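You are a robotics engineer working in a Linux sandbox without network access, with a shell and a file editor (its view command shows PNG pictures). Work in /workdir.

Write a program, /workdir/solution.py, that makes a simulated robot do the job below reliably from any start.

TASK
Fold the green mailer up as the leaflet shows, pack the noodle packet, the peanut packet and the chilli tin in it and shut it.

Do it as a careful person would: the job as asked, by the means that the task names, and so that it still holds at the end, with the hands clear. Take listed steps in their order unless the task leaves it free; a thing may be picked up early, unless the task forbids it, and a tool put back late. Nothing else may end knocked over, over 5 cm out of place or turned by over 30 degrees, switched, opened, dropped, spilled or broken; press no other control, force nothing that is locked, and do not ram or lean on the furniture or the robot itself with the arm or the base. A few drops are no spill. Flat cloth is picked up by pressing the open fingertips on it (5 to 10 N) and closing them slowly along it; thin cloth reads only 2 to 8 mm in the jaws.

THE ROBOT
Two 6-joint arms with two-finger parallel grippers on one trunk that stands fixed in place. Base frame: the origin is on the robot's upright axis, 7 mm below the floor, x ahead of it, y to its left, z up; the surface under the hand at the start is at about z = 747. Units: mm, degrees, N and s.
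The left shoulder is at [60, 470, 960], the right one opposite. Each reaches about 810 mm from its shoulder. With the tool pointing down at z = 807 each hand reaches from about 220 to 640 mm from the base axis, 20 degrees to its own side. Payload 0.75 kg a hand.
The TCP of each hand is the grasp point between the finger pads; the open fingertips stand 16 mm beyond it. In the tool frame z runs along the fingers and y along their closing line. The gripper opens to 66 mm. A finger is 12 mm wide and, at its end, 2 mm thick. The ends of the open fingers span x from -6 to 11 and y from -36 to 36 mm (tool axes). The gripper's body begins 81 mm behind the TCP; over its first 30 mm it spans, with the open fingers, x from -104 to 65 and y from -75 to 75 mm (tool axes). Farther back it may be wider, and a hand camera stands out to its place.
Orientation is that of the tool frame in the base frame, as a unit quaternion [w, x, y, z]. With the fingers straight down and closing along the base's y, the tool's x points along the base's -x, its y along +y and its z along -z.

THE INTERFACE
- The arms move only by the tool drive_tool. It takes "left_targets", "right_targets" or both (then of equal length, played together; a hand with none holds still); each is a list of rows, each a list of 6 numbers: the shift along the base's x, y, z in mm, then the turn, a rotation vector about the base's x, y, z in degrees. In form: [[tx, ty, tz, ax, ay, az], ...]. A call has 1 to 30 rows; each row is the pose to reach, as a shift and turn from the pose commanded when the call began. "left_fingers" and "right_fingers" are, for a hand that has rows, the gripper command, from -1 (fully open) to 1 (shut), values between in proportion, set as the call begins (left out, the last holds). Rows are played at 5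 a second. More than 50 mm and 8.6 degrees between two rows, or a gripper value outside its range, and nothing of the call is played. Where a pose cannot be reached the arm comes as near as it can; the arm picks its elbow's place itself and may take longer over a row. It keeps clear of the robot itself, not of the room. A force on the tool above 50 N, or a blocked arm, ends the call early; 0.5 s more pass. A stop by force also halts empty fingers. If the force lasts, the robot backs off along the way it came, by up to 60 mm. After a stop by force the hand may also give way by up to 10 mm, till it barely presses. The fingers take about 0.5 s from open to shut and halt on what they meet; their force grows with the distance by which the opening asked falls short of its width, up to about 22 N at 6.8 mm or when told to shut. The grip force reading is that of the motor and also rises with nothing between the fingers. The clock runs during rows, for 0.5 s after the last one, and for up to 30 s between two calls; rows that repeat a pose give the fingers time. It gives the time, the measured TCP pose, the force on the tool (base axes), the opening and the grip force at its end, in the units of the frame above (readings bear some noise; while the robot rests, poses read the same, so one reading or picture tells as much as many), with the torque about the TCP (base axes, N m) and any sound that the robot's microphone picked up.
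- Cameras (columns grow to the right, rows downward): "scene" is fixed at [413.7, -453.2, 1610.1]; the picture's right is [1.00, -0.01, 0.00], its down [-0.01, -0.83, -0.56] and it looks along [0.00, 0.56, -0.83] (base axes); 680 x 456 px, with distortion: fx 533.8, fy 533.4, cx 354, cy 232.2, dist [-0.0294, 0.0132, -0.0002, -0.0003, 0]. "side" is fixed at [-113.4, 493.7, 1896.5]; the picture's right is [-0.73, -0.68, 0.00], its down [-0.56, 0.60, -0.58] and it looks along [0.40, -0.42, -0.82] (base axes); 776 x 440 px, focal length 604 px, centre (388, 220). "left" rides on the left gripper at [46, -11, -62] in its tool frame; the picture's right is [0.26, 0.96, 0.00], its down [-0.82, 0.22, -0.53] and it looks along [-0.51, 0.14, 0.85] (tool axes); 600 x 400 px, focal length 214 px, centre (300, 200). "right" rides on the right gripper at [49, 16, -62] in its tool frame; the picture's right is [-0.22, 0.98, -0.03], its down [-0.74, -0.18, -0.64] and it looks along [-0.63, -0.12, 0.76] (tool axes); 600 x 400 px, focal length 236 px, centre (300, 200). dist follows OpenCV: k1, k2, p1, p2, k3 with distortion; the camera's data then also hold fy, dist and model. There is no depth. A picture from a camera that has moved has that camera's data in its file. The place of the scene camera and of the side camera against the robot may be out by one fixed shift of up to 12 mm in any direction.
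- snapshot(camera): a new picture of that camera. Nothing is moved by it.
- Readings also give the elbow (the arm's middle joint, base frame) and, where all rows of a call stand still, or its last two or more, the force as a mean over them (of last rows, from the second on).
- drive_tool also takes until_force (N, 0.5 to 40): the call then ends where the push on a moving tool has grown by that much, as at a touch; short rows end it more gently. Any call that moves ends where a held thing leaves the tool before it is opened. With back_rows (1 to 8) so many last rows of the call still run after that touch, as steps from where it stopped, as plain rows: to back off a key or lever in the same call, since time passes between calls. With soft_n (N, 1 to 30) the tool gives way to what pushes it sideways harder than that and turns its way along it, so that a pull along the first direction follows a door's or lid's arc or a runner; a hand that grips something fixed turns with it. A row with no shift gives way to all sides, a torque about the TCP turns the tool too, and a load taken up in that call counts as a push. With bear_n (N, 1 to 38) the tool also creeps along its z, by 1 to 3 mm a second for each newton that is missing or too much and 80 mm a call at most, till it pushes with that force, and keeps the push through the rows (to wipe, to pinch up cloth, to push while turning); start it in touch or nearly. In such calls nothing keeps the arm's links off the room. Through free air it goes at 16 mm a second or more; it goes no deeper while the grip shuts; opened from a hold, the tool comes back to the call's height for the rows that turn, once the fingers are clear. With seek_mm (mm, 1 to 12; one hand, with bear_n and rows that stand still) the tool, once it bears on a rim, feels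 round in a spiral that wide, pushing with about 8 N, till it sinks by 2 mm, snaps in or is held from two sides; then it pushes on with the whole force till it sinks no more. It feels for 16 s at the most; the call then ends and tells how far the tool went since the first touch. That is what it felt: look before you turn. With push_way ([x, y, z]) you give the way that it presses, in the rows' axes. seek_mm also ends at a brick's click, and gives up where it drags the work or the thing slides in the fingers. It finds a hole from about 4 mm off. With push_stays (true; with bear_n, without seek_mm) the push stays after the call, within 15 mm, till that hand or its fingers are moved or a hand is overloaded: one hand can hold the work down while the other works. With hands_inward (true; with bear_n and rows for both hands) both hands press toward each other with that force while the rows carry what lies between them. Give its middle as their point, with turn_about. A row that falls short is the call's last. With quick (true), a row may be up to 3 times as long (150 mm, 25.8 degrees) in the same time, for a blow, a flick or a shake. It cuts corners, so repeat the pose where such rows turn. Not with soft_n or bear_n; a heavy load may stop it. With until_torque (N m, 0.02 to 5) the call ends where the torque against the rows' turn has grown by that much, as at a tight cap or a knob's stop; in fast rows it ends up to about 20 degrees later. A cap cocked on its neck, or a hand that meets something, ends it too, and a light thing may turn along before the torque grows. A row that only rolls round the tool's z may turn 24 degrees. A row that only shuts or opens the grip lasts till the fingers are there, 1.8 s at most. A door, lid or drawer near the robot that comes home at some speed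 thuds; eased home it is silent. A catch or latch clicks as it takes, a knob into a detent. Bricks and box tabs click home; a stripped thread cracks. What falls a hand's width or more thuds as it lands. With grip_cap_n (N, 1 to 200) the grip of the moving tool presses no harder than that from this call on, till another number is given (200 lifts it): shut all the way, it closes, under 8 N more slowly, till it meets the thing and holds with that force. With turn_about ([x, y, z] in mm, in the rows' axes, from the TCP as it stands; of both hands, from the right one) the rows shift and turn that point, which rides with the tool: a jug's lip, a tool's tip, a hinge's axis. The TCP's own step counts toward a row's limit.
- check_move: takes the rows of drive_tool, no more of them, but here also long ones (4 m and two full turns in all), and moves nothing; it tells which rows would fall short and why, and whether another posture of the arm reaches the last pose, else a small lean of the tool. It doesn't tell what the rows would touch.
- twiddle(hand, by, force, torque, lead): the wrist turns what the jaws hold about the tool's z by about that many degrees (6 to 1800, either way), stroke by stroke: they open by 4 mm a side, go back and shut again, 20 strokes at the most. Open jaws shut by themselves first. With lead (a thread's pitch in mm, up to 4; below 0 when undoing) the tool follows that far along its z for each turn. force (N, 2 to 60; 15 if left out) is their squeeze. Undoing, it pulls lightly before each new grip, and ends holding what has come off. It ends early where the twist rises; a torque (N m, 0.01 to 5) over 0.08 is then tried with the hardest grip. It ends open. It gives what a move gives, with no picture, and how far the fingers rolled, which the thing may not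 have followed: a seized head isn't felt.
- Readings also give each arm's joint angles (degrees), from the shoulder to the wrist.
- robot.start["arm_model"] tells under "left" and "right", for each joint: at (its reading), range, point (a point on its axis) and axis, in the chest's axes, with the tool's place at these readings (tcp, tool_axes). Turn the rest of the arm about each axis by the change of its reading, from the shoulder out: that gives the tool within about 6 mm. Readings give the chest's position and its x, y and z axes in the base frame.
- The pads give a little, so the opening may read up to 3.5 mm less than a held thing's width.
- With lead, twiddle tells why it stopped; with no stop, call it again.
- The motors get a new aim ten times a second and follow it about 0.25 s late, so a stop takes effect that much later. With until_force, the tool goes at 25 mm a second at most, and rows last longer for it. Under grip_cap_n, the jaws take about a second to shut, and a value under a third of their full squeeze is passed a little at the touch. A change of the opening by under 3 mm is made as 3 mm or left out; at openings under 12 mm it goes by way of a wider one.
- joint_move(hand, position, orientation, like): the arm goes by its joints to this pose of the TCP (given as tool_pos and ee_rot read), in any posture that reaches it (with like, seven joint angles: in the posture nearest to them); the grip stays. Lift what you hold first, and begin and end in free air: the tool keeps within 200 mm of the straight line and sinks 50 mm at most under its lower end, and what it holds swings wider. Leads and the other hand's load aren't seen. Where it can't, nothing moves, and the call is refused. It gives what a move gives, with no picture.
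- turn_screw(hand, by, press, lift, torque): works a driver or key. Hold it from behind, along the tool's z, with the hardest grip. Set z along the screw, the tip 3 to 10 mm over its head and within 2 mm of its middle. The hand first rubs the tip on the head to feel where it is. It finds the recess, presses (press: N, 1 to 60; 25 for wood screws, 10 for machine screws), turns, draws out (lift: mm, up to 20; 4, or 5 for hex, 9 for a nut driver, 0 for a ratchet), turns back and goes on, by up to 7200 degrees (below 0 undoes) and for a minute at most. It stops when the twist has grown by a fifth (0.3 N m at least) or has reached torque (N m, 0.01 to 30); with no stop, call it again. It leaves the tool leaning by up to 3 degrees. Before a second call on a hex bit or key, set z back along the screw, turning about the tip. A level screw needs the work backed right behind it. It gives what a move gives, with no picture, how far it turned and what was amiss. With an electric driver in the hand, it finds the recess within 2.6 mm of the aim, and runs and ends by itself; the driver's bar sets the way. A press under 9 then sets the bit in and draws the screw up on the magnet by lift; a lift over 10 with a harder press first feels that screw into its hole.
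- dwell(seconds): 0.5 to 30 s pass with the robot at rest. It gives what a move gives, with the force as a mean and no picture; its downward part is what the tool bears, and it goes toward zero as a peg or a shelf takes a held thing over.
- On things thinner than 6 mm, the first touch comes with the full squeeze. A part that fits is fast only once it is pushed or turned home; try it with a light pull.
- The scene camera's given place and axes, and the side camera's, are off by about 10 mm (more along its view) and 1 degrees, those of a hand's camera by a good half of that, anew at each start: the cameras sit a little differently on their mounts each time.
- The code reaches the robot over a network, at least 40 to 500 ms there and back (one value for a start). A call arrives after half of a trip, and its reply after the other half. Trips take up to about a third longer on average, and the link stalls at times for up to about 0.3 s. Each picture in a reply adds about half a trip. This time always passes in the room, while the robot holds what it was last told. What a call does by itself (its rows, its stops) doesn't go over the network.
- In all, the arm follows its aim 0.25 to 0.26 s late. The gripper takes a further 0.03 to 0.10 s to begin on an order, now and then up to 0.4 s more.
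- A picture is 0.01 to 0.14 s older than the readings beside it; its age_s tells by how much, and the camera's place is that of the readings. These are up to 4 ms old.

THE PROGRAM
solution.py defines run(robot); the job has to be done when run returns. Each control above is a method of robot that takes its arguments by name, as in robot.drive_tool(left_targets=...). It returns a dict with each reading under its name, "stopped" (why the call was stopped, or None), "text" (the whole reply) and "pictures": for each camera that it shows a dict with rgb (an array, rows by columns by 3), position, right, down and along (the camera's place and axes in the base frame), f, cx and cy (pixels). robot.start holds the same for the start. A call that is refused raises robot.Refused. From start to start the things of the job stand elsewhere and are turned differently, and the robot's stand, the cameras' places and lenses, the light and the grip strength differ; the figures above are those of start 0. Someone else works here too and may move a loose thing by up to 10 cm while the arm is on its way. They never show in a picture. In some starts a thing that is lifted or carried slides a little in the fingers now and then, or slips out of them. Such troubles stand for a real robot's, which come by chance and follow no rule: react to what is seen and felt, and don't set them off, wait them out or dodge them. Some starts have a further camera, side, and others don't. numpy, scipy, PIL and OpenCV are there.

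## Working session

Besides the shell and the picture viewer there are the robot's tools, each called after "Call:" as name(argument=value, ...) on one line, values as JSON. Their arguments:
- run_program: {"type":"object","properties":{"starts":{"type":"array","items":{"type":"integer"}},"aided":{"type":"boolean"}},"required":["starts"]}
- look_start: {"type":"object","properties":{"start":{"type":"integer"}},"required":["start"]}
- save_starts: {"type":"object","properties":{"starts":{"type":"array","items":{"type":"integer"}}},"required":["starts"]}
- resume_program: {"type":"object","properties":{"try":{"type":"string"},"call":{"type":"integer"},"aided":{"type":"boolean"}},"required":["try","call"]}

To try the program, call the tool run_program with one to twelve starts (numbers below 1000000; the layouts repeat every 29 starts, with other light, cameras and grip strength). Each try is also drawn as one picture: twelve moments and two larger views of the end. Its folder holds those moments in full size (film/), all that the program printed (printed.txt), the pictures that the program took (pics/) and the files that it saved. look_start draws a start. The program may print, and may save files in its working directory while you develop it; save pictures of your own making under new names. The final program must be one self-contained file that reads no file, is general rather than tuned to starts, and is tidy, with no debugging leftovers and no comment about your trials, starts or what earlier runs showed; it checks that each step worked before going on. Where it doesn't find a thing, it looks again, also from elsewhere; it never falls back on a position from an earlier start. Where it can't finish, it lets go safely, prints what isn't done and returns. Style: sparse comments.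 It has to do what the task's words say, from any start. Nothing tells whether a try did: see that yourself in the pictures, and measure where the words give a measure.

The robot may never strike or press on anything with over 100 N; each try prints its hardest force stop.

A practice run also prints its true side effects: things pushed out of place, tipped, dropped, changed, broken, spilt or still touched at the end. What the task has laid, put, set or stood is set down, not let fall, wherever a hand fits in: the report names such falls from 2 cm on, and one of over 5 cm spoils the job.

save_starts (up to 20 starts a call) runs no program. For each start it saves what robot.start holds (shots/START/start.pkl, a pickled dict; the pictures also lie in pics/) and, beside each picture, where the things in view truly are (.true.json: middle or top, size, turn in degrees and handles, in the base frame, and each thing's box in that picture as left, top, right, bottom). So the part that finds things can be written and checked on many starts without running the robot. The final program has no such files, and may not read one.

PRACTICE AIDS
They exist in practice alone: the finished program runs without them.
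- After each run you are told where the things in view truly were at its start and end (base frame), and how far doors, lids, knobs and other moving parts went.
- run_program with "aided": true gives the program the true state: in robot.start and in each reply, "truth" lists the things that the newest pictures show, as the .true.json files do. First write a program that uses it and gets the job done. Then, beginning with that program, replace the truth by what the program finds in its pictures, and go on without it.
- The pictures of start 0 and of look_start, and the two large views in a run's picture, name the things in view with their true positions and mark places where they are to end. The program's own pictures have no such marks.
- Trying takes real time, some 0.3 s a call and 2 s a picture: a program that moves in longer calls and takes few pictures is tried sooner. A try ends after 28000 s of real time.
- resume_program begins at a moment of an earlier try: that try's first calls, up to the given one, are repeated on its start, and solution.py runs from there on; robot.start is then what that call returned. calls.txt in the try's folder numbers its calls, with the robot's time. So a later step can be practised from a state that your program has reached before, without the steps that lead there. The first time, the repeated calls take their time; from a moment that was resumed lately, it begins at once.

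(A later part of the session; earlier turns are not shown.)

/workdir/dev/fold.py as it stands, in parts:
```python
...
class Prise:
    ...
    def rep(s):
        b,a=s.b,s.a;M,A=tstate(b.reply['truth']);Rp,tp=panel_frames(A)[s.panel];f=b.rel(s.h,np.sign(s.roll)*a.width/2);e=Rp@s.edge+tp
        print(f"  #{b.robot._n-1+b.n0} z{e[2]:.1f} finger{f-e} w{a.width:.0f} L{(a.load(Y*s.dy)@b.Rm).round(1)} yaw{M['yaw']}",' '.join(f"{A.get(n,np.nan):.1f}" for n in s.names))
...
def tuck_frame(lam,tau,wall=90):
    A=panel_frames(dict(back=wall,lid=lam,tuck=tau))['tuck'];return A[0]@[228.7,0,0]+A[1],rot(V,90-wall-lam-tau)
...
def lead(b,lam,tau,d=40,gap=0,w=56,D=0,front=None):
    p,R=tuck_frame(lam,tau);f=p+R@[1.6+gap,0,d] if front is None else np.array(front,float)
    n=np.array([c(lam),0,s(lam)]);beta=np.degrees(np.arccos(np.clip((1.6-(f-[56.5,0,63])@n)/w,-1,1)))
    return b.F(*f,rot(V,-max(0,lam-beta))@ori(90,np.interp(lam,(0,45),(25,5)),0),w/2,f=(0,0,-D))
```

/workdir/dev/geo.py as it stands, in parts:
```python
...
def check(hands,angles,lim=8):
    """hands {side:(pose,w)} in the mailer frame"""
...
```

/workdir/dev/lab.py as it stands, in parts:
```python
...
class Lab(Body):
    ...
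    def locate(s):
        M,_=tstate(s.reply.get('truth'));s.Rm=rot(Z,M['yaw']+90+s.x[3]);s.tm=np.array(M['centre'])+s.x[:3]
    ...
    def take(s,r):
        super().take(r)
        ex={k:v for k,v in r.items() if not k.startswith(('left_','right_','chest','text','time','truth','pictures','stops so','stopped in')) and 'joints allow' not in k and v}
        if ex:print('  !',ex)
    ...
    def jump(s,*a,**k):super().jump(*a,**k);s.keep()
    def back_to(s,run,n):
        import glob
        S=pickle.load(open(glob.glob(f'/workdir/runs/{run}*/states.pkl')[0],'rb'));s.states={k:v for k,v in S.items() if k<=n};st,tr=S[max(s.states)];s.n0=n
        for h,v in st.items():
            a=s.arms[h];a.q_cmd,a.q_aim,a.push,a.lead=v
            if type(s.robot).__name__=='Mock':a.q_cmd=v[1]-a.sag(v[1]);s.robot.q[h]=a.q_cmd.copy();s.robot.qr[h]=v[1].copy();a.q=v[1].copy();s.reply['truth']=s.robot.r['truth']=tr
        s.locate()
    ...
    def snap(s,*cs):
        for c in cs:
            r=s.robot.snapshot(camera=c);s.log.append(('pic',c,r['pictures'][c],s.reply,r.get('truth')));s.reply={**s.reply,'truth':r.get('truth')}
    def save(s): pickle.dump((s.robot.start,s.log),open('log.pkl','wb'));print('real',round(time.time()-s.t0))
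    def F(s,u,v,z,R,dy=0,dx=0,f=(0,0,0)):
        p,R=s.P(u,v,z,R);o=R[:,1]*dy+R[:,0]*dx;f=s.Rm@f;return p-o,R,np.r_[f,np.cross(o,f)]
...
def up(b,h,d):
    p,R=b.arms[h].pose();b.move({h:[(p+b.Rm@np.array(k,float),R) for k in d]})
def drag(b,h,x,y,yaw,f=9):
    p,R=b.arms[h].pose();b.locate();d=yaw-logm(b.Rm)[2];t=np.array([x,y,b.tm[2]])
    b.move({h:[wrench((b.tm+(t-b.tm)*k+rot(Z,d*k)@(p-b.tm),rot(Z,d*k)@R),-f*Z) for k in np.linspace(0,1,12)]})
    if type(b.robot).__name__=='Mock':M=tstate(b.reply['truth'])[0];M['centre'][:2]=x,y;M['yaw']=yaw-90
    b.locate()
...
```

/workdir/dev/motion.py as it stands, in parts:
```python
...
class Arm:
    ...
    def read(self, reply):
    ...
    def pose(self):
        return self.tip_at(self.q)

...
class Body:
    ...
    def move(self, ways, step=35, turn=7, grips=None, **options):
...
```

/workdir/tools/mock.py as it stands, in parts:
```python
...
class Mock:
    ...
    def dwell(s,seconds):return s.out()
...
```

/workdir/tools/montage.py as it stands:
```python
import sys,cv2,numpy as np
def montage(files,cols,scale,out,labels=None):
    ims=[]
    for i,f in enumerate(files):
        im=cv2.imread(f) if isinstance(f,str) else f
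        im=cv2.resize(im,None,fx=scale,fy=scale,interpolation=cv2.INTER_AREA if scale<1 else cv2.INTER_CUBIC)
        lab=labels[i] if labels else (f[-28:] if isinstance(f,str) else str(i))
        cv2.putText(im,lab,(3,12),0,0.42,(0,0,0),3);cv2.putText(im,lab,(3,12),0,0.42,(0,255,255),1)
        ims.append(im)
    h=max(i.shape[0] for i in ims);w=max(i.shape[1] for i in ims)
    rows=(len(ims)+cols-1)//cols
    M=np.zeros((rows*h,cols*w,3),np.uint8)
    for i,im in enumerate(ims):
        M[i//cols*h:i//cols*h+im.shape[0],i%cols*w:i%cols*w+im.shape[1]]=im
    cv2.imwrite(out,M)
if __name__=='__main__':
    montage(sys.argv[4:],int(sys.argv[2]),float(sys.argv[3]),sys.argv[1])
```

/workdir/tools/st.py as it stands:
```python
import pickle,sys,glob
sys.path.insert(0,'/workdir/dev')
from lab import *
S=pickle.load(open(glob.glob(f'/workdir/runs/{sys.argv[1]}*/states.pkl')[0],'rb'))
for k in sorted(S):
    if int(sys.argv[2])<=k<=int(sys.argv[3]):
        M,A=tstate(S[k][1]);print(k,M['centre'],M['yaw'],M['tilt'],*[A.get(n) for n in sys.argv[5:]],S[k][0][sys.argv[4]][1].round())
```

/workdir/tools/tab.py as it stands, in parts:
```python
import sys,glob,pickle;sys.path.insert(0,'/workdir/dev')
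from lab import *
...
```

```bash
cd /workdir && cat > solution.py <<'E'
import sys; sys.path.insert(0,'/workdir/dev')
from fold import *
def run(robot):
    b=Lab(robot);F=b.F;h='right';g='left';R=[h];G=[g];b.back_to('089',212);b.show=('lid','tuck');a=b.arms[h];o=b.arms[g];b.snap('scene');b.locate();r0=59
    b.jump(g,F(0,240,150,ori(-90,70,0)));b.move({g:[F(0,150,90,ori(-90,70,0)),F(0,89,85,ori(-90,70,0))]},grips={g:50});b.locate()
    b.move({g:[F(0,89,71,ori(-90,70,0),f=(0,0,-D)) for D in(0,4,9,14,14)]});b.rep('held',G);print(o.q)
    b.move({h:[F(30,-170,190,ori(90,50,0)),F(40,-80,235,ori(90,25,0)),lead(b,0,r0,gap=15)]},grips={h:56});b.dy[h]=28;b.locate()
    for S in([(0,r0),(14,r0+8),(28,r0+13)],[(40,r0+18),(46,r0+24)],[(46,r0+32),(48,100)],[(52,108),(58,111)],[(66,110)]):
        b.move({h:[lead(b,*k) for k in S]},step=10);b.rep(str(np.round(S[-1])),R)
    b.move({h:[lead(b,72,0,front=(-54,0,69)),lead(b,80,0,front=(-68,0,68))]},step=6);b.dy[h]=-28;b.rep('80',R)
    b.move({h:[lead(b,90,0,front=(-70,0,58),D=k) for k in(0,4,8,8,8)]},step=6);b.rep('90',R)
    b.move({h:[lead(b,70,0,front=(-70,0,85)),F(-30,0,160,ori(90,0,0)),F(-30,-160,160,ori(90,0,0))]},step=15);up(b,g,[(0,20,30),(0,100,80)]);b.snap('side');b.rep('off',R)
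    b.take(robot.dwell(seconds=30));b.snap('side');b.rep('later',[])
    b.save()
E
./mk
```

```text
ok 17
```

Call:
resume_program(try="089_start0", call=212, aided=true)

```text
start 0: the program ran to its end; ended at 451 s after 17 calls; force stops 1, the hardest at 50 N; side effects: none; picture: runs/090_start0/film.png
truly, at the start (base frame, mm): green mailer middle [368.0, -96.0, 749.0], turned -99.0 degrees; noodle packet middle [299.0, 245.0, 764.0], turned 94.0 degrees; green mailer inside top [372.0, -96.0, 750.0], turned -99.0 degrees; peanut packet middle [365.0, 238.0, 764.0], turned 97.0 degrees; chilli tin middle [504.0, 223.0, 764.0], turned 102.0 degrees; small goods board middle [394.0, 239.0, 751.0], turned -87.0 degrees; green mailer front wall middle [282.0, -81.0, 749.0], turned to 0.0 degrees (shut 90.0, open 0.0); green mailer left front ear middle [302.0, 32.0, 749.0], turned to -0.0 degrees (shut 90.0, open 0.0); green mailer left inner wall middle [400.0, 96.0, 749.0], turned to 0.0 degrees (shut 90.0, open 0.0); green mailer left outer wall middle [389.0, 28.0, 749.0], turned to -0.0 degrees (shut 90.0, open 0.0); green mailer left wall top middle [394.0, 62.0, 749.0], turned to 0.0 degrees (shut 90.0, open 0.0); green mailer right front ear middle [264.0, -195.0, 749.0], turned to -0.0 degrees (shut 90.0, open 0.0); green mailer right outer wall middle [348.0, -219.0, 749.0], turned to -0.0 degrees (shut 90.0, open 0.0); green mailer back wall middle [455.0, -110.0, 749.0], turned to -0.0 degrees (shut 90.0, open 0.0); green mailer left back ear middle [472.0, 3.0, 749.0], turned to 0.0 degrees (shut 90.0, open 0.0); green mailer right wall top middle [342.0, -253.0, 749.0], turned to 0.0 degrees (shut 90.0, open 0.0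)
truly, at the end (base frame, mm): green mailer middle [397.0, -92.0, 749.0], turned -100.0 degrees; noodle packet middle [299.0, 245.0, 764.0], turned 94.0 degrees; peanut packet middle [365.0, 238.0, 764.0], turned 97.0 degrees; chilli tin middle [504.0, 223.0, 764.0], turned 102.0 degrees; green mailer right lid wing middle [382.0, -170.0, 830.0], turned to 95.0 degrees (shut 90.0, open 0.0); green mailer right wall top middle [381.0, -180.0, 812.0], turned to 87.5 degrees (shut 90.0, open 0.0); green mailer left wall top middle [413.0, -3.0, 812.0], turned to 79.3 degrees (shut 90.0, open 0.0); green mailer right outer wall middle [381.0, -184.0, 781.0], turned to 89.6 degrees (shut 90.0, open 0.0); green mailer right inner wall middle [382.0, -177.0, 781.0], turned to 91.8 degrees (shut 90.0, open 0.0); green mailer left lid wing middle [410.0, -13.0, 830.0], turned to 94.8 degrees (shut 90.0, open 0.0); green mailer tuck flap middle [343.0, -82.0, 878.0], turned to 50.3 degrees (shut 90.0, open 0.0); green mailer right back ear middle [412.0, -186.0, 779.0], turned to 89.5 degrees (shut 90.0, open 0.0); green mailer left outer wall middle [414.0, 0.0, 781.0], turned to 89.7 degrees (shut 90.0, open 0.0); small goods board middle [394.0, 239.0, 751.0], turned -87.0 degrees; green mailer left front ear middle [383.0, 2.0, 779.0], turned to 89.5 degrees (shut 90.0, open 0.0); green mailer left inner wall middle [413.0, -7.0, 782.0], turned to 100.0 degrees (shut 90.0, open 0.0)
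truly, parts that move: green mailer front wall turns from 90 (shut) to 0 (open) degrees: 0 at the start, 0 to 91.2 on the way, 90.7 at the end; green mailer left front ear turns from 90 (shut) to 0 (open) degrees: -0 at the start, -0 to 89.9 on the way, 89.5 at the end; green mailer left inner wall turns from 90 (shut) to 0 (open) degrees: 0 at the start, 0 to 100.2 on the way, 100 at the end; green mailer left outer wall turns from 90 (shut) to 0 (open) degrees: -0 at the start, -0 to 90.3 on the way, 89.7 at the end; green mailer left wall top turns from 90 (shut) to 0 (open) degrees: 0 at the start, 0 to 80.3 on the way, 79.3 at the end; green mailer right front ear turns from 90 (shut) to 0 (open) degrees: -0 at the start, -0 to -0 on the way, -0 at the end; green mailer right outer wall turns from 90 (shut) to 0 (open) degrees: -0 at the start, -0 to 89.6 on the way, 89.6 at the end; green mailer back wall turns from 90 (shut) to 0 (open) degrees: -0 at the start, -0 to 91.2 on the way, 91 at the end
held     #216 l[-12.2  96.4  38.4] e[-12.1   7.4 -32.7] F[-1  0  3] L[-2  2  2] w50 M[396 -83 749] -99/0 
[ 36.2  50.8  89.5 -93.5 -57.2  44. ]
[28 72]  #218 r[-33.2   2.3 152. ] e[ 1.3  2.3 -2.1] F[1 1 5] L[ 1  1 -2] w56 M[379 -86 749] -100/0 lid=20 tuck=96
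[46 83]  #219 r[-54.3   4.8 114.8] e[-0.1  4.8 -0.1] F[1 1 7] L[ 0 -2 -2] w57 M[389 -85 749] -100/0 lid=41 tuck=96
[ 48 100] #220 r[-46.5   3.6 103. ] e[0.8 3.6 0.1] F[1 1 6] L[ 1  1 -3] w57 M[404 -89 749] -100/0 lid=51 tuck=89
[ 58 111] #221 r[-45.4   4.2  81.4] e[-0.   4.2 -0.5] F[4 8 1] L[ 2  1 -2] w57 M[414 -91 749] -100/0 lid=66 tuck=80
[ 66 110] #222 r[-47.6   3.   65. ] e[ 0.1  3.  -2.6] F[ 4  8 -1] L[-1 -3  6] w56 M[415 -92 749] -100/0 lid=74 tuck=76
80       #223 r[-11.    1.6  74.8] e[ 1.7  1.6 -2. ] F[-3 -7  2] L[-1 -1  2] w56 M[402 -91 749] -100/0 lid=82 tuck=59
90       #224 r[-11.    4.7  67.4] e[3.5 4.7 2.8] F[-1  2 21] L[  0   0 -10] w56 M[403 -88 749] -100/0 lid=87 tuck=37
off      #227 r[  -1.8 -159.2  154.3] e[ 0.2  0.8 -5.7] F[ 5  7 -1] L[-3 -3  7] w56 M[397 -92 749] -100/0 tuck=50
later    #229 M[397 -92 749] -100/0 tuck=50
real 66
```

```bash
cd /workdir && head -3 runs/090_start0/printed.txt | cut -c1-250; head -1 runs/084_start0/printed.txt; python3 tools/st.py 090 212 217 left lid; grep -E '^21[2-8]' runs/090_start0/calls.txt; ls runs/090_start0/film; python3 tools/montage.py view/a.png 3 .6 runs/090_start0/film/0[1-6]*
```

```text
held     #216 l[-12.2  96.4  38.4] e[-12.1   7.4 -32.7] F[-1  0  3] L[-2  2  2] w50 M[396 -83 749] -99/0 
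[ 36.2  50.8  89.5 -93.5 -57.2  44. ]
[28 72]  #218 r[-33.2   2.3 152. ] e[ 1.3  2.3 -2.1] F[1 1 5] L[ 1  1 -2] w56 M[379 -86 749] -100/0 lid=20 tuck=96
held     #216 l[-2.8 90.9 68.1] e[-2.6  1.9 -2.9] F[-4  3 21] L[  2  -2 -18] w50 M[397 -81 749] -99/0 front=90 wingL=95 wingR=94
212 [398.0, -77.0, 749.0] -99.0 0 -0.6 [ 62.  21. 114. -75.  36. 105.]
214 [398.0, -77.0, 749.0] -99.0 0 -0.6 [  17.   33.  101. -106.  -72.   47.]
215 [398.0, -77.0, 749.0] -99.0 0 -0.6 [ 36.  47.  89. -93. -58.  46.]
216 [396.0, -83.0, 749.0] -99.0 0 None [ 36.  49.  88. -92. -58.  44.]
217 [396.0, -83.0, 749.0] -99.0 0 -0.6 [ 36.  49.  88. -92. -58.  44.]
212 395.1 s drive_tool
213 395.2 s snapshot
214 398.1 s joint_move
215 400.1 s drive_tool
216 401.7 s drive_tool
217 404.5 s drive_tool
218 407.1 s drive_tool
00_356s.png
01_356s.png
02_377s.png
03_377s.png
04_395s.png
05_395s.png
06_419s.png
07_419s.png
08_451s.png
09_451s.png
10_451s.png
11_451s.png
```

View /workdir/view/a.png

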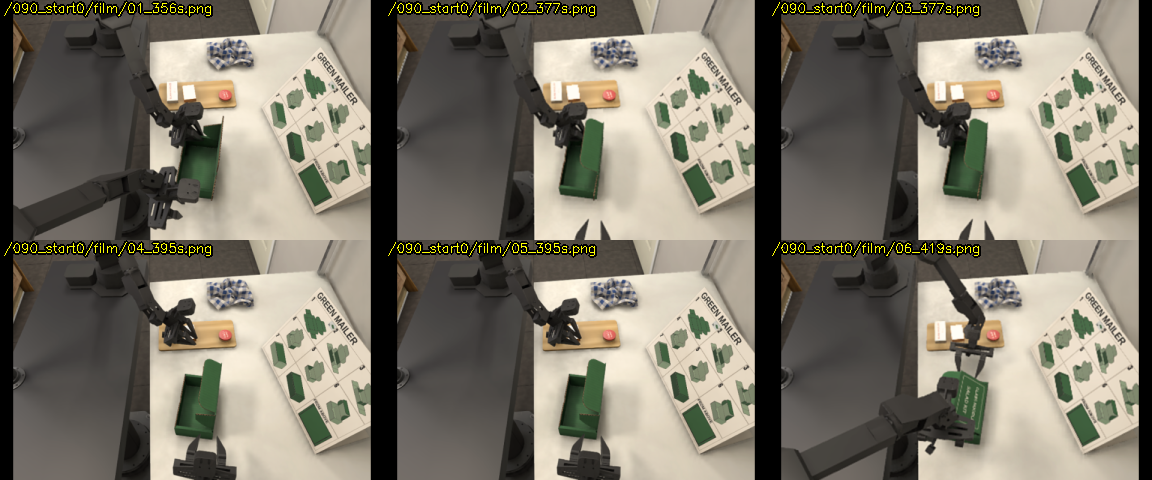

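```bash
cd /workdir && cat > solution.py <<'E'
import sys; sys.path.insert(0,'/workdir/dev')
from fold import *
def run(robot):
    b=Lab(robot);F=b.F;h='right';g='left';R=[h];G=[g];b.back_to('089',210);b.show=('lid','tuck');a=b.arms[h];o=b.arms[g];b.snap('scene');b.locate();r0=59
    up(b,h,[(0,-50,30)]);drag(b,g,350,-55,0,4);p,Rg=o.pose();b.move({g:[(p,Rg)]*3});b.move({g:[(p,Rg)]*2},grips={g:24});up(b,g,[(-38,0,42),(-40,110,60)]);b.locate();b.rep('left',G)
    B=ori(-110,68,0);b.jump(g,F(110,200,150,B));b.move({g:[F(90,110,50,B),F(68,-2,40,B),F(60,-2,40,B)]},grips={g:0},step=20);b.locate();b.rep('block',G);print(o.q)
    def L(*k,**kw):p,R_,w=lead(b,*k,**kw);return p+b.Rm@V*15,R_,w
    b.move({h:[F(30,-170,190,ori(90,50,0)),F(40,-80,235,ori(90,25,0)),L(0,r0,gap=15)]},grips={h:56});b.dy[h]=28;b.snap('scene');b.rep('over',R);b.locate()
    for S in([(0,r0),(10,r0+10)],[(24,r0+17)],[(34,r0+22),(42,r0+28)],[(46,r0+34),(48,100)],[(52,108),(58,111)],[(66,110)]):
        b.move({h:[L(*k) for k in S]},step=10);b.rep(str(np.round(S[-1])),R)
    b.move({h:[L(72,0,front=(-54,0,69)),L(80,0,front=(-68,0,68))]},step=6);b.dy[h]=-28;b.rep('80',R)
    b.move({h:[L(90,0,front=(-70,0,58),D=k) for k in(0,4,8,8,8)]},step=6);b.rep('90',R)
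    b.move({h:[L(70,0,front=(-70,0,85)),F(-30,0,160,ori(90,0,0)),F(-30,-160,160,ori(90,0,0))]},step=15);up(b,g,[(20,20,0),(40,130,60)]);b.snap('side');b.rep('off',R)
    b.take(robot.dwell(seconds=30));b.snap('side');b.rep('later',[])
    b.save()
E
./mk; python3 - <<'E'
import sys; sys.path.insert(0,'/workdir/dev')
from fold import *
import geo
A=dict(front=90,back=90,outerL=90,topL=90,innerL=90,outerR=90,topR=90,innerR=90,fearL=90,bearL=90,fearR=90,bearR=90,wingL=95,wingR=95,tuck=59)
print(geo.check({'left':((np.array([60,-2,40.]),ori(-110,68,0)),0)},A))
E
```

```text
ok 23
l.cam-base:5 l.f+-back:2 l.f--back:-2 l.rail-back:1 l.cam-back:-0 l.f+-lid:5 l.f--lid:-3 l.rail-lid:-5 l.block-lid:2 l.block-tuck:2 l.rail-outerL:-2 l.cam-outerL:4 l.rail-topL:-1 l.rail-innerL:5 l.cam-innerL:6 l.rail-bearL:2 l.cam-bearL:4 l.rail-wingL:-5
```

```bash
cd /workdir && python3 - <<'E'
import sys; sys.path.insert(0,'/workdir/dev')
from fold import *
import geo
A=dict(front=90,back=90,outerL=90,topL=90,innerL=90,outerR=90,topR=90,innerR=90,fearL=90,bearL=90,fearR=90,bearR=90,wingL=95,wingR=95,tuck=59)
for v,z,o in((14,40,(-112,72,0)),(10,35,(-112,75,-10)),(10,35,(-112,75,10)),(5,35,(-110,65,-90)),(5,35,(-110,65,90)),(0,35,(-112,70,-45)),(0,35,(-112,70,45))):
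    print(o,geo.check({'left':((np.array([62,v,z*1.]),ori(*o)),0)},A,6))
E
```

```text
(-112, 72, 0) l.f+-back:3 l.f--back:1 l.cam-back:3 l.f--lid:1 l.cam-outerL:3 l.cam-bearL:3 l.cam-table:4
(-112, 75, -10) l.f+-back:2 l.f--back:-1 l.f--lid:-1 l.f--wingL:5 l.cam-table:-9
(-112, 75, 10) l.cam-base:2 l.f+-back:3 l.f--back:1 l.cam-back:-1 l.f--lid:4 l.cam-outerL:-2 l.cam-innerL:3 l.cam-bearL:-1 l.cam-table:-6
(-110, 65, -90) l.f+-back:-4 l.f--back:-2 l.rail-back:6 l.f+-lid:-5 l.f--lid:-2 l.rail-lid:-4 l.f--outerL:4 l.rail-outerL:4 l.f+-topL:6 l.f--topL:6 l.f+-innerL:6 l.f--innerL:6 l.f--bearL:4 l.f+-wingL:1 l.f--wingL:1 l.rail-wingL:1
(-110, 65, 90) l.f+-back:-2 l.f--back:-4 l.rail-back:6 l.cam-back:-3 l.f+-lid:-2 l.f--lid:-5 l.rail-lid:-8 l.cam-lid:-3 l.f+-outerL:4 l.rail-outerL:3 l.cam-outerL:-4 l.f+-topL:6 l.f--topL:6 l.rail-topL:4 l.cam-topL:-6 l.f+-innerL:6 l.f--innerL:6 l.cam-innerL:-6 l.f+-bearL:4 l.cam-bearL:-2 l.f+-wingL:1 l.f--wingL:1 l.rail-wingL:-5 l.cam-wingL:-13
(-112, 70, -45) l.f+-back:-0 l.f--back:-5 l.rail-back:2 l.f+-lid:2 l.f--lid:-4 l.rail-lid:5 l.block-lid:1 l.rail-outerL:-1 l.rail-topL:1 l.rail-bearL:4 l.f--wingL:0 l.rail-wingL:5 l.block-wingL:2 l.rail-table:-5 l.cam-table:-0
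(-112, 70, 45) l.f+-back:1 l.f--back:-4 l.rail-back:2 l.cam-back:-13 l.f--lid:3 l.rail-lid:-11 l.cam-lid:4 l.f--outerL:2 l.rail-outerL:-1 l.cam-outerL:-16 l.rail-topL:1 l.cam-topL:-2 l.f--innerL:3 l.cam-innerL:-10 l.f--bearL:2 l.rail-bearL:4 l.cam-bearL:-13 l.rail-wingL:-11 l.cam-wingL:3 l.rail-table:-5
```

```bash
cd /workdir && sed -i 's/ori(-110,68,0)/ori(-113,68,0)/; s/F(68,-2,40,B),F(60,-2,40,B)/F(68,14,42,B),F(61,14,42,B)/; s/F(90,110,50,B)/F(100,110,50,B)/; s/b.Rm@V\*15/b.Rm@V*22/' solution.py && ./mk
```

```text
ok 23
```

Call:
resume_program(try="089_start0", call=210, aided=true)

```text
start 0: the program ran to its end; ended at 458 s after 23 calls; force stops 0; side effects: none; picture: runs/091_start0/film.png
truly, at the start (base frame, mm): green mailer middle [368.0, -96.0, 749.0], turned -99.0 degrees; noodle packet middle [299.0, 245.0, 764.0], turned 94.0 degrees; green mailer inside top [372.0, -96.0, 750.0], turned -99.0 degrees; peanut packet middle [365.0, 238.0, 764.0], turned 97.0 degrees; chilli tin middle [504.0, 223.0, 764.0], turned 102.0 degrees; small goods board middle [394.0, 239.0, 751.0], turned -87.0 degrees; green mailer front wall middle [282.0, -81.0, 749.0], turned to 0.0 degrees (shut 90.0, open 0.0); green mailer left front ear middle [302.0, 32.0, 749.0], turned to -0.0 degrees (shut 90.0, open 0.0); green mailer left inner wall middle [400.0, 96.0, 749.0], turned to 0.0 degrees (shut 90.0, open 0.0); green mailer left outer wall middle [389.0, 28.0, 749.0], turned to -0.0 degrees (shut 90.0, open 0.0); green mailer left wall top middle [394.0, 62.0, 749.0], turned to 0.0 degrees (shut 90.0, open 0.0); green mailer right front ear middle [264.0, -195.0, 749.0], turned to -0.0 degrees (shut 90.0, open 0.0); green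 mailer right outer wall middle [348.0, -219.0, 749.0], turned to -0.0 degrees (shut 90.0, open 0.0); green mailer back wall middle [455.0, -110.0, 749.0], turned to -0.0 degrees (shut 90.0, open 0.0); green mailer left back ear middle [472.0, 3.0, 749.0], turned to 0.0 degrees (shut 90.0, open 0.0); green mailer right wall top middle [342.0, -253.0, 749.0], turned to 0.0 degrees (shut 90.0, open 0.0)
truly, at the end (base frame, mm): green mailer middle [341.0, -79.0, 749.0], turned -86.0 degrees; noodle packet middle [299.0, 245.0, 764.0], turned 94.0 degrees; peanut packet middle [365.0, 238.0, 764.0], turned 97.0 degrees; chilli tin middle [504.0, 223.0, 764.0], turned 102.0 degrees; green mailer right lid wing middle [345.0, -159.0, 831.0], turned to 94.9 degrees (shut 90.0, open 0.0); green mailer right wall top middle [347.0, -169.0, 812.0], turned to 87.5 degrees (shut 90.0, open 0.0); green mailer tuck flap middle [287.0, -82.0, 880.0], turned to 50.4 degrees (shut 90.0, open 0.0); green mailer right outer wall middle [347.0, -172.0, 781.0], turned to 89.6 degrees (shut 90.0, open 0.0); green mailer right inner wall middle [347.0, -165.0, 781.0], turned to 91.8 degrees (shut 90.0, open 0.0); green mailer left wall top middle [335.0, 11.0, 812.0], turned to 79.3 degrees (shut 90.0, open 0.0); green mailer left lid wing middle [335.0, 1.0, 831.0], turned to 94.9 degrees (shut 90.0, open 0.0); green mailer right back ear middle [378.0, -167.0, 779.0], turned to 89.5 degrees (shut 90.0, open 0.0); green mailer left outer wall middle [335.0, 15.0, 781.0], turned to 89.7 degrees (shut 90.0, open 0.0); green mailer lid middle [355.0, -78.0, 848.0], turned to 47.5 degrees (shut 90.0, open 0.0); green mailer left inner wall middle [336.0, 8.0, 782.0], turned to 99.9 degrees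 (shut 90.0, open 0.0); small goods board middle [394.0, 239.0, 751.0], turned -87.0 degrees
truly, parts that move: green mailer front wall turns from 90 (shut) to 0 (open) degrees: 0 at the start, 0 to 91.2 on the way, 90.7 at the end; green mailer left front ear turns from 90 (shut) to 0 (open) degrees: -0 at the start, -0 to 89.9 on the way, 89.5 at the end; green mailer left inner wall turns from 90 (shut) to 0 (open) degrees: 0 at the start, 0 to 100.2 on the way, 99.9 at the end; green mailer left outer wall turns from 90 (shut) to 0 (open) degrees: -0 at the start, -0 to 90.3 on the way, 89.7 at the end; green mailer left wall top turns from 90 (shut) to 0 (open) degrees: 0 at the start, 0 to 80.3 on the way, 79.3 at the end; green mailer right front ear turns from 90 (shut) to 0 (open) degrees: -0 at the start, -0 to -0 on the way, -0 at the end; green mailer right outer wall turns from 90 (shut) to 0 (open) degrees: -0 at the start, -0 to 89.6 on the way, 89.6 at the end; green mailer back wall turns from 90 (shut) to 0 (open) degrees: -0 at the start, -0 to 91.2 on the way, 91 at the end
left     #216 l[-37.3 199.6 107.8] e[-0.6  0.4  0.8] F[ 1 -7 -3] L[ 0  1 -3] w24 M[351 -51 749] -89/0 
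block    #218 l[66.6 38.5 39.3] e[-1.3  0.2 -2.7] F[11 -8 -8] L[-1  1 -1] w0 M[343 -73 749] -91/0 tuck=59
[  39.1   62.9   62.5 -106.1  -65.4   58. ]
over     #220 r[ 28.3  22.8 207.4] e[-2.4  0.8  0.3] F[-7 -7 -2] L[-1 -2  2] w56 M[343 -73 749] -91/0 tuck=59
[10 69]  #221 r[ -1.9  22.5 181.6] e[-0.4  0.5  1.9] F[7 7 1] L[-1 -2  1] w56 M[337 -74 749] -90/0 lid=6 tuck=76
[24 76]  #222 r[-25.6  22.1 160.6] e[2.1 0.1 3.2] F[1 0 5] L[-1 -1 -1] w56 M[329 -74 749] -88/0 lid=14 tuck=92
[42 87]  #223 r[-48.3  23.8 125.2] e[0.5 1.8 5. ] F[-3 -7  4] L[-1 -1 -2] w57 M[335 -71 749] -89/0 lid=32 tuck=100
[ 48 100] #224 r[-48.   24.7 108. ] e[-0.8  2.7  5. ] F[1 2 7] L[ 2  2 -5] w57 M[346 -70 749] -90/0 lid=45 tuck=96
[ 58 111] #225 r[-48.4  24.8  84.5] e[-3.   2.8  2.6] F[2 7 0] L[ 2  0 -2] w56 M[354 -70 749] -88/0 lid=61 tuck=92
[ 66 110] #226 r[-50.3  24.   69.2] e[-2.6  2.   1.6] F[4 8 0] L[ 0 -2  1] w56 M[355 -71 749] -88/0 lid=69 tuck=91
80       #227 r[-10.2  23.3  79.4] e[2.6 1.3 2.6] F[-3 -5  4] L[-1 -1 -2] w56 M[347 -71 749] -88/0 lid=77 tuck=61
90       #228 r[-12.2  23.8  67.9] e[2.2 1.8 3.4] F[-1  0 16] L[  0   0 -10] w56 M[346 -70 749] -88/0 lid=87 tuck=41
off      #231 r[  -1.9 -159.4  160. ] e[0.1 0.6 0. ] F[5 7 0] L[-1 -1  1] w56 M[341 -79 749] -86/0 lid=48 tuck=50
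later    #233 M[341 -79 749] -86/0 lid=48 tuck=50
real 95
```

```bash
cd /workdir && cat > solution.py <<'E'
import sys; sys.path.insert(0,'/workdir/dev')
from fold import *
def run(robot):
    b=Lab(robot);F=b.F;h='right';g='left';R=[h];G=[g];b.back_to('091',216);b.show=('lid','tuck');a=b.arms[h];o=b.arms[g];b.snap('scene');b.locate();r0=59
    B=ori(-120,66,0);b.jump(g,F(110,220,150,B));b.move({g:[F(90,110,50,B),F(72,25,42,B),F(64,25,42,B)]},grips={g:0},step=20);b.snap('scene','side');b.rep('block',G);print(o.q)
    def L(*k,**kw):p,R_,w=lead(b,*k,**kw);return p+b.Rm@[6,27,0],R_,w
    b.move({h:[F(30,-170,190,ori(90,50,0)),F(40,-80,235,ori(90,25,0)),L(0,r0,gap=15)]},grips={h:56});b.dy[h]=28;b.rep('over',R)
    for S in([(0,r0),(6,76),(14,92)],[(24,102),(34,108)],[(44,112),(52,115)],[(58,115)],[(66,112)]):
        b.move({h:[L(*k) for k in S]},step=10);b.rep(str(np.round(S[-1])),[h,g])
    b.move({h:[L(72,0,front=(-54,0,69)),L(80,0,front=(-70,0,68))]},step=6);b.dy[h]=-28;b.rep('80',R)
    b.move({h:[L(90,0,front=(-74,0,58),D=k) for k in(0,4,8,8,8)]},step=6);b.rep('90',R)
    b.move({h:[L(70,0,front=(-74,0,85)),F(-30,0,160,ori(90,0,0)),F(-30,-160,160,ori(90,0,0))]},step=15);up(b,g,[(10,20,0),(30,130,60)]);b.snap('side');b.rep('off',R)
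    b.take(robot.dwell(seconds=30));b.snap('side');b.rep('later',[])
    b.save()
E
./mk
```

```text
ok 18
```

Call:
resume_program(try="091_start0", call=216, aided=true)

```text
start 0: the program ran to its end; ended at 458 s after 18 calls; force stops 0; side effects: none; picture: runs/092_start0/film.png
truly, at the start (base frame, mm): green mailer middle [368.0, -96.0, 749.0], turned -99.0 degrees; noodle packet middle [299.0, 245.0, 764.0], turned 94.0 degrees; green mailer inside top [372.0, -96.0, 750.0], turned -99.0 degrees; peanut packet middle [365.0, 238.0, 764.0], turned 97.0 degrees; chilli tin middle [504.0, 223.0, 764.0], turned 102.0 degrees; small goods board middle [394.0, 239.0, 751.0], turned -87.0 degrees; green mailer front wall middle [282.0, -81.0, 749.0], turned to 0.0 degrees (shut 90.0, open 0.0); green mailer left front ear middle [302.0, 32.0, 749.0], turned to -0.0 degrees (shut 90.0, open 0.0); green mailer left inner wall middle [400.0, 96.0, 749.0], turned to 0.0 degrees (shut 90.0, open 0.0); green mailer left outer wall middle [389.0, 28.0, 749.0], turned to -0.0 degrees (shut 90.0, open 0.0); green mailer left wall top middle [394.0, 62.0, 749.0], turned to 0.0 degrees (shut 90.0, open 0.0); green mailer right front ear middle [264.0, -195.0, 749.0], turned to -0.0 degrees (shut 90.0, open 0.0); green mailer right outer wall middle [348.0, -219.0, 749.0], turned to -0.0 degrees (shut 90.0, open 0.0); green mailer back wall middle [455.0, -110.0, 749.0], turned to -0.0 degrees (shut 90.0, open 0.0); green mailer left back ear middle [472.0, 3.0, 749.0], turned to 0.0 degrees (shut 90.0, open 0.0); green mailer right wall top middle [342.0, -253.0, 749.0], turned to 0.0 degrees (shut 90.0, open 0.0)
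truly, at the end (base frame, mm): green mailer middle [377.0, -161.0, 749.0], turned -104.0 degrees; noodle packet middle [299.0, 245.0, 764.0], turned 94.0 degrees; green mailer inside top [381.0, -162.0, 750.0], turned -104.0 degrees; peanut packet middle [365.0, 238.0, 764.0], turned 97.0 degrees; chilli tin middle [504.0, 223.0, 764.0], turned 102.0 degrees; green mailer tuck flap middle [409.0, -169.0, 936.0], turned to 58.8 degrees (shut 90.0, open 0.0); green mailer right lid wing middle [391.0, -247.0, 867.0], turned to 94.9 degrees (shut 90.0, open 0.0); green mailer right wall top middle [355.0, -249.0, 812.0], turned to 87.5 degrees (shut 90.0, open 0.0); green mailer lid middle [432.0, -174.0, 867.0], turned to 0.0 degrees (shut 90.0, open 0.0); green mailer right front ear middle [325.0, -241.0, 779.0], turned to 89.5 degrees (shut 90.0, open 0.0); green mailer right inner wall middle [356.0, -245.0, 781.0], turned to 91.8 degrees (shut 90.0, open 0.0); green mailer right outer wall middle [355.0, -252.0, 781.0], turned to 89.6 degrees (shut 90.0, open 0.0); green mailer front wall middle [321.0, -148.0, 780.0], turned to 89.5 degrees (shut 90.0, open 0.0); green mailer left lid wing middle [428.0, -91.0, 867.0], turned to 94.9 degrees (shut 90.0, open 0.0); small goods board middle [394.0, 239.0, 751.0], turned -87.0 degrees; green mailer back wall middle [432.0, -174.0, 780.0], turned to 89.8 degrees (shut 90.0, open 0.0)
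truly, parts that move: green mailer front wall turns from 90 (shut) to 0 (open) degrees: 0 at the start, 0 to 89.5 on the way, 89.5 at the end; green mailer left front ear turns from 90 (shut) to 0 (open) degrees: -0 at the start, -0 to 89.8 on the way, 89.5 at the end; green mailer left inner wall turns from 90 (shut) to 0 (open) degrees: 0 at the start, 0 to 100.1 on the way, 99.7 at the end; green mailer left outer wall turns from 90 (shut) to 0 (open) degrees: -0 at the start, -0 to 90.3 on the way, 89.6 at the end; green mailer left wall top turns from 90 (shut) to 0 (open) degrees: 0 at the start, 0 to 80.3 on the way, 79.5 at the end; green mailer right front ear turns from 90 (shut) to 0 (open) degrees: -0 at the start, -0 to 89.5 on the way, 89.5 at the end; green mailer right outer wall turns from 90 (shut) to 0 (open) degrees: -0 at the start, -0 to 89.6 on the way, 89.6 at the end; green mailer back wall turns from 90 (shut) to 0 (open) degrees: -0 at the start, -0 to 89.8 on the way, 89.8 at the end
block    #221 l[63.4 25.5 39.4] e[-0.6  0.4 -2.6] F[13 -9 -7] L[ 1 -1 -1] w0 M[ 356 -110  749] -108/0 tuck=59
[  37.8   66.4   53.3 -114.   -72.7   62.5]
over     #222 r[ 33.8  27.6 207. ] e[-2.8  0.6 -0.1] F[-7 -7 -2] L[-2 -4  4] w56 M[ 356 -110  749] -108/0 tuck=59
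[14 92]  #223 r[ -4.1  27.8 160.6] e[-1.2  0.8  1.1] F[1 0 2] L[-2 -4  2] w56 l[63.4 25.4 39.8] e[-0.6  0.4 -2.2] F[ 13 -10  -6] L[ 0 -1 -1] w0 M[ 356 -111  749] -108/0 tuck=59
[ 34 108] #224 r[-26.1  26.9 124.3] e[-1.5 -0.1  1.3] F[-7 -9  0] L[ 2  2 -2] w56 l[63.4 25.4 39.8] e[-0.6  0.4 -2.2] F[ 14 -10  -7] L[ 0 -1 -1] w0 M[ 351 -127  749] -109/0 lid=1 tuck=59
[ 52 115] #225 r[-35.4  26.8  90.4] e[-1.3 -0.2 -1.2] F[ 7 11 -3] L[ 0 -1  1] w56 l[63.4 25.4 39.8] e[-0.6  0.4 -2.2] F[13 -9 -6] L[ 0 -1 -1] w0 M[ 351 -127  749] -109/0 lid=1 tuck=59
[ 58 115] #226 r[-38.   27.8  80.5] e[-1.4  0.8 -0.8] F[ 6  9 -2] L[0 0 0] w56 l[63.4 25.4 39.8] e[-0.6  0.4 -2.2] F[12 -9 -7] L[ 0 -1 -1] w0 M[ 351 -127  749] -109/0 lid=1 tuck=59
[ 66 112] #227 r[-42.6  27.7  66.7] e[-2.3  0.7 -0.7] F[ 5  9 -3] L[1 1 2] w56 l[63.4 25.4 39.8] e[-0.6  0.4 -2.2] F[12 -9 -7] L[ 0 -1 -1] w0 M[ 351 -127  749] -109/0 lid=1 tuck=59
80       #228 r[-9.6 27.2 77.4] e[-0.8  0.2  0.3] F[-4 -6  1] L[-2 -3  2] w56 M[ 351 -127  749] -109/0 lid=1 tuck=59
90       #229 r[-11.8  27.   66.7] e[ 0.7 -0.   2.1] F[-3 -3 15] L[  1   1 -10] w56 M[ 351 -127  749] -109/0 lid=1 tuck=59
off      #232 r[  -2.8 -160.7  159.4] e[-0.8 -0.7 -0.6] F[ 4  5 -1] L[-1 -1  2] w56 M[ 377 -161  749] -104/0 tuck=59
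later    #234 M[ 377 -161  749] -104/0 tuck=59
real 61
```

```bash
cd /workdir && python3 tools/st.py 092 216 220 left lid; python3 - <<'E'
s=open('solution.py').read()
s=s.replace("b.jump(g,F(110,220,150,B));","up(b,g,[(0,120,40)]);b.jump(g,F(110,330,150,B));b.rep('j',G);")
open('solution.py','w').write(s)
E
./mk
```

```text
216 [351.0, -51.0, 749.0] -89.0 0 None [ 74.  16. 121. -68.  49. 117.]
218 [364.0, -72.0, 749.0] -100.0 0 -0.7 [  17.   44.   74. -123.  -90.   56.]
219 [356.0, -110.0, 749.0] -108.0 0 -0.3 [  38.   66.   53. -114.  -73.   63.]
ok 19
```

Call:
resume_program(try="091_start0", call=216, aided=true)

```text
start 0: the program ran to its end; ended at 462 s after 19 calls; force stops 0; side effects: none; picture: runs/093_start0/film.png
truly, at the start (base frame, mm): green mailer middle [368.0, -96.0, 749.0], turned -99.0 degrees; noodle packet middle [299.0, 245.0, 764.0], turned 94.0 degrees; green mailer inside top [372.0, -96.0, 750.0], turned -99.0 degrees; peanut packet middle [365.0, 238.0, 764.0], turned 97.0 degrees; chilli tin middle [504.0, 223.0, 764.0], turned 102.0 degrees; small goods board middle [394.0, 239.0, 751.0], turned -87.0 degrees; green mailer front wall middle [282.0, -81.0, 749.0], turned to 0.0 degrees (shut 90.0, open 0.0); green mailer left front ear middle [302.0, 32.0, 749.0], turned to -0.0 degrees (shut 90.0, open 0.0); green mailer left inner wall middle [400.0, 96.0, 749.0], turned to 0.0 degrees (shut 90.0, open 0.0); green mailer left outer wall middle [389.0, 28.0, 749.0], turned to -0.0 degrees (shut 90.0, open 0.0); green mailer left wall top middle [394.0, 62.0, 749.0], turned to 0.0 degrees (shut 90.0, open 0.0); green mailer right front ear middle [264.0, -195.0, 749.0], turned to -0.0 degrees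 (shut 90.0, open 0.0); green mailer right outer wall middle [348.0, -219.0, 749.0], turned to -0.0 degrees (shut 90.0, open 0.0); green mailer back wall middle [455.0, -110.0, 749.0], turned to -0.0 degrees (shut 90.0, open 0.0); green mailer left back ear middle [472.0, 3.0, 749.0], turned to 0.0 degrees (shut 90.0, open 0.0); green mailer right wall top middle [342.0, -253.0, 749.0], turned to 0.0 degrees (shut 90.0, open 0.0)
truly, at the end (base frame, mm): green mailer middle [350.0, -59.0, 749.0], turned -89.0 degrees; noodle packet middle [299.0, 245.0, 764.0], turned 94.0 degrees; peanut packet middle [365.0, 238.0, 764.0], turned 97.0 degrees; chilli tin middle [504.0, 223.0, 764.0], turned 102.0 degrees; green mailer right lid wing middle [352.0, -139.0, 835.0], turned to 95.0 degrees (shut 90.0, open 0.0); green mailer right wall top middle [352.0, -150.0, 812.0], turned to 87.5 degrees (shut 90.0, open 0.0); green mailer left wall top middle [348.0, 31.0, 812.0], turned to 79.3 degrees (shut 90.0, open 0.0); green mailer left lid wing middle [349.0, 21.0, 835.0], turned to 94.8 degrees (shut 90.0, open 0.0); green mailer left outer wall middle [348.0, 34.0, 781.0], turned to 89.7 degrees (shut 90.0, open 0.0); green mailer left inner wall middle [348.0, 27.0, 782.0], turned to 99.9 degrees (shut 90.0, open 0.0); green mailer tuck flap middle [303.0, -60.0, 880.0], turned to 66.1 degrees (shut 90.0, open 0.0); small goods board middle [394.0, 239.0, 751.0], turned -87.0 degrees; green mailer right outer wall middle [352.0, -153.0, 781.0], turned to 89.6 degrees (shut 90.0, open 0.0); green mailer right inner wall middle [352.0, -146.0, 781.0], turned to 91.8 degrees (shut 90.0, open 0.0); green mailer lid middle [367.0, -59.0, 851.0], turned to 44.2 degrees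 (shut 90.0, open 0.0); green mailer left front ear middle [316.0, 30.0, 779.0], turned to 89.5 degrees (shut 90.0, open 0.0)
truly, parts that move: green mailer front wall turns from 90 (shut) to 0 (open) degrees: 0 at the start, 0 to 89.5 on the way, 89.4 at the end; green mailer left front ear turns from 90 (shut) to 0 (open) degrees: -0 at the start, -0 to 89.5 on the way, 89.5 at the end; green mailer left inner wall turns from 90 (shut) to 0 (open) degrees: 0 at the start, 0 to 99.9 on the way, 99.9 at the end; green mailer left outer wall turns from 90 (shut) to 0 (open) degrees: -0 at the start, -0 to 89.7 on the way, 89.7 at the end; green mailer left wall top turns from 90 (shut) to 0 (open) degrees: 0 at the start, 0 to 79.3 on the way, 79.3 at the end; green mailer right front ear turns from 90 (shut) to 0 (open) degrees: -0 at the start, -0 to -0 on the way, -0 at the end; green mailer right outer wall turns from 90 (shut) to 0 (open) degrees: -0 at the start, -0 to 89.6 on the way, 89.6 at the end; green mailer back wall turns from 90 (shut) to 0 (open) degrees: -0 at the start, -0 to 91.2 on the way, 90.3 at the end
j        #219 l[110.4 330.3 150.4] e[0.4 0.3 0.3] F[-9  0  2] L[ 1 -1 -1] w24 M[351 -51 749] -89/0 tuck=59
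block    #222 l[62.3 25.  39.8] e[-1.7 -0.  -2.2] F[ 12 -10  -7] L[-2  3  2] w0 M[351 -51 749] -89/0 
[  38.    66.    54.1 -113.9  -72.3   62.1]
over     #223 r[ 33.8  27.3 206.9] e[-2.9  0.3 -0.2] F[-9 -9 -2] L[-1 -2  2] w56 M[351 -51 749] -89/0 tuck=59
[14 92]  #224 r[ -2.5  28.1 162.8] e[0.4 1.1 3.3] F[0 0 4] L[-1 -1 -2] w56 l[62.2 25.1 40.5] e[-1.8  0.1 -1.5] F[ 12 -10  -6] L[-2  4  2] w0 M[351 -51 749] -89/0 lid=12 tuck=95
[ 34 108] #225 r[-26.6  29.4 127.8] e[-2.1  2.4  4.8] F[-6 -8  3] L[ 2  1 -4] w56 l[62.4 24.9 40.6] e[-1.6 -0.1 -1.4] F[13 -9 -6] L[-2  4  2] w0 M[353 -51 749] -90/0 lid=25 tuck=110
[ 52 115] #226 r[-32.5  30.6 103.8] e[ 1.6  3.6 12.2] F[5 7 6] L[ 1  2 -7] w57 l[62.4 24.9 40.6] e[-1.6 -0.1 -1.4] F[12 -9 -8] L[-3  4  2] w0 M[353 -50 749] -90/0 lid=37 tuck=117
[ 58 115] #227 r[-35.7  31.3  92.3] e[ 0.9  4.3 10.9] F[4 7 5] L[ 2  3 -8] w57 l[62.5 24.9 40.7] e[-1.5 -0.1 -1.3] F[ 13 -10  -7] L[-3  4  2] w0 M[353 -50 749] -90/0 lid=44 tuck=118
[ 66 112] #228 r[-41.5  30.2  72.2] e[-1.2  3.2  4.7] F[4 8 0] L[ 0 -2 -1] w57 l[62.6 24.9 40.8] e[-1.4 -0.1 -1.2] F[ 12 -10  -6] L[-3  4  2] w0 M[353 -51 749] -90/0 lid=60 tuck=116
  ! {'stopped': 'stopped in row 5 (right hand): the held thing left the tool; the commanded pose is now the measured one'}
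80       #229 r[-5.2 30.7 83.9] e[ 0. -0.  0.] F[-2 -2  1] L[0 0 0] w56 M[343 -50 749] -89/0 lid=70 tuck=103
90       #230 r[-9.4 29.  72.1] e[3.  2.  7.5] F[ 0 -1  9] L[  1   1 -13] w56 M[342 -52 749] -89/0 lid=82 tuck=96
off      #233 r[   0.7 -154.8  171.7] e[ 2.8  5.2 11.7] F[5 5 0] L[  7   4 -14] w56 M[350 -59 749] -89/0 lid=44 tuck=66
later    #235 M[350 -59 749] -89/0 lid=44 tuck=66
real 74
```

```bash
cd /workdir && cat > solution.py <<'E'
import sys; sys.path.insert(0,'/workdir/dev')
from fold import *
def run(robot):
    b=Lab(robot);F=b.F;h='right';g='left';R=[h];G=[g];b.back_to('093',219);b.show=('lid','tuck');a=b.arms[h];o=b.arms[g];b.snap('scene');b.locate();r0=59
    def L(lam,tau,gap=0,w=58,d=39):
        p,R_=tuck_frame(lam,tau);return F(*(p+R_@[1.6+gap,0,d]),rot(V,16)@ori(90,18,0),w/2)
    def P(lam,tilt=None,D=0,r=75,w=42):
        return F(56.5-r*s(lam)+1.6*c(lam),0,63+r*c(lam)+1.6*s(lam),rot(V,-(lam-28 if tilt is None else tilt))@ori(90,np.interp(lam,(12,50),(18,0)),0),-w/2,f=(0,0,-D))
    b.move({h:[F(30,-170,190,ori(90,50,0)),F(40,-80,235,ori(90,25,0)),L(0,r0,gap=15)]},grips={h:58});b.dy[h]=29;b.rep('over',R)
    for S in([(0,r0),(5,76),(10,92)],[(12,105),(12,114)]):
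        b.move({h:[L(*k) for k in S]},step=10);b.rep(str(np.round(S[-1])),R)
    b.move({h:[L(12,115,w=42)]*3},grips={h:42});b.dy[h]=-21;b.rep('grip',R)
    for S in([20,30,40],[50,58],[68]):b.move({h:[P(k) for k in S]},step=10);b.rep(str(S[-1]),R)
    b.move({h:[P(70,25),P(76,10),P(84,0)]},step=8);b.rep('84',R)
    b.move({h:[P(90,0,D) for D in(0,4,8,12,12,12)]},step=6);b.rep('90',R)
    b.move({h:[P(84,-15),F(-50,0,160,ori(90,0,0)),F(-50,-160,160,ori(90,0,0))]},step=15);b.snap('side');b.rep('off',R)
    b.take(robot.dwell(seconds=30));b.snap('side');b.rep('later',[])
    b.save()
E
./mk
```

```text
ok 14
```

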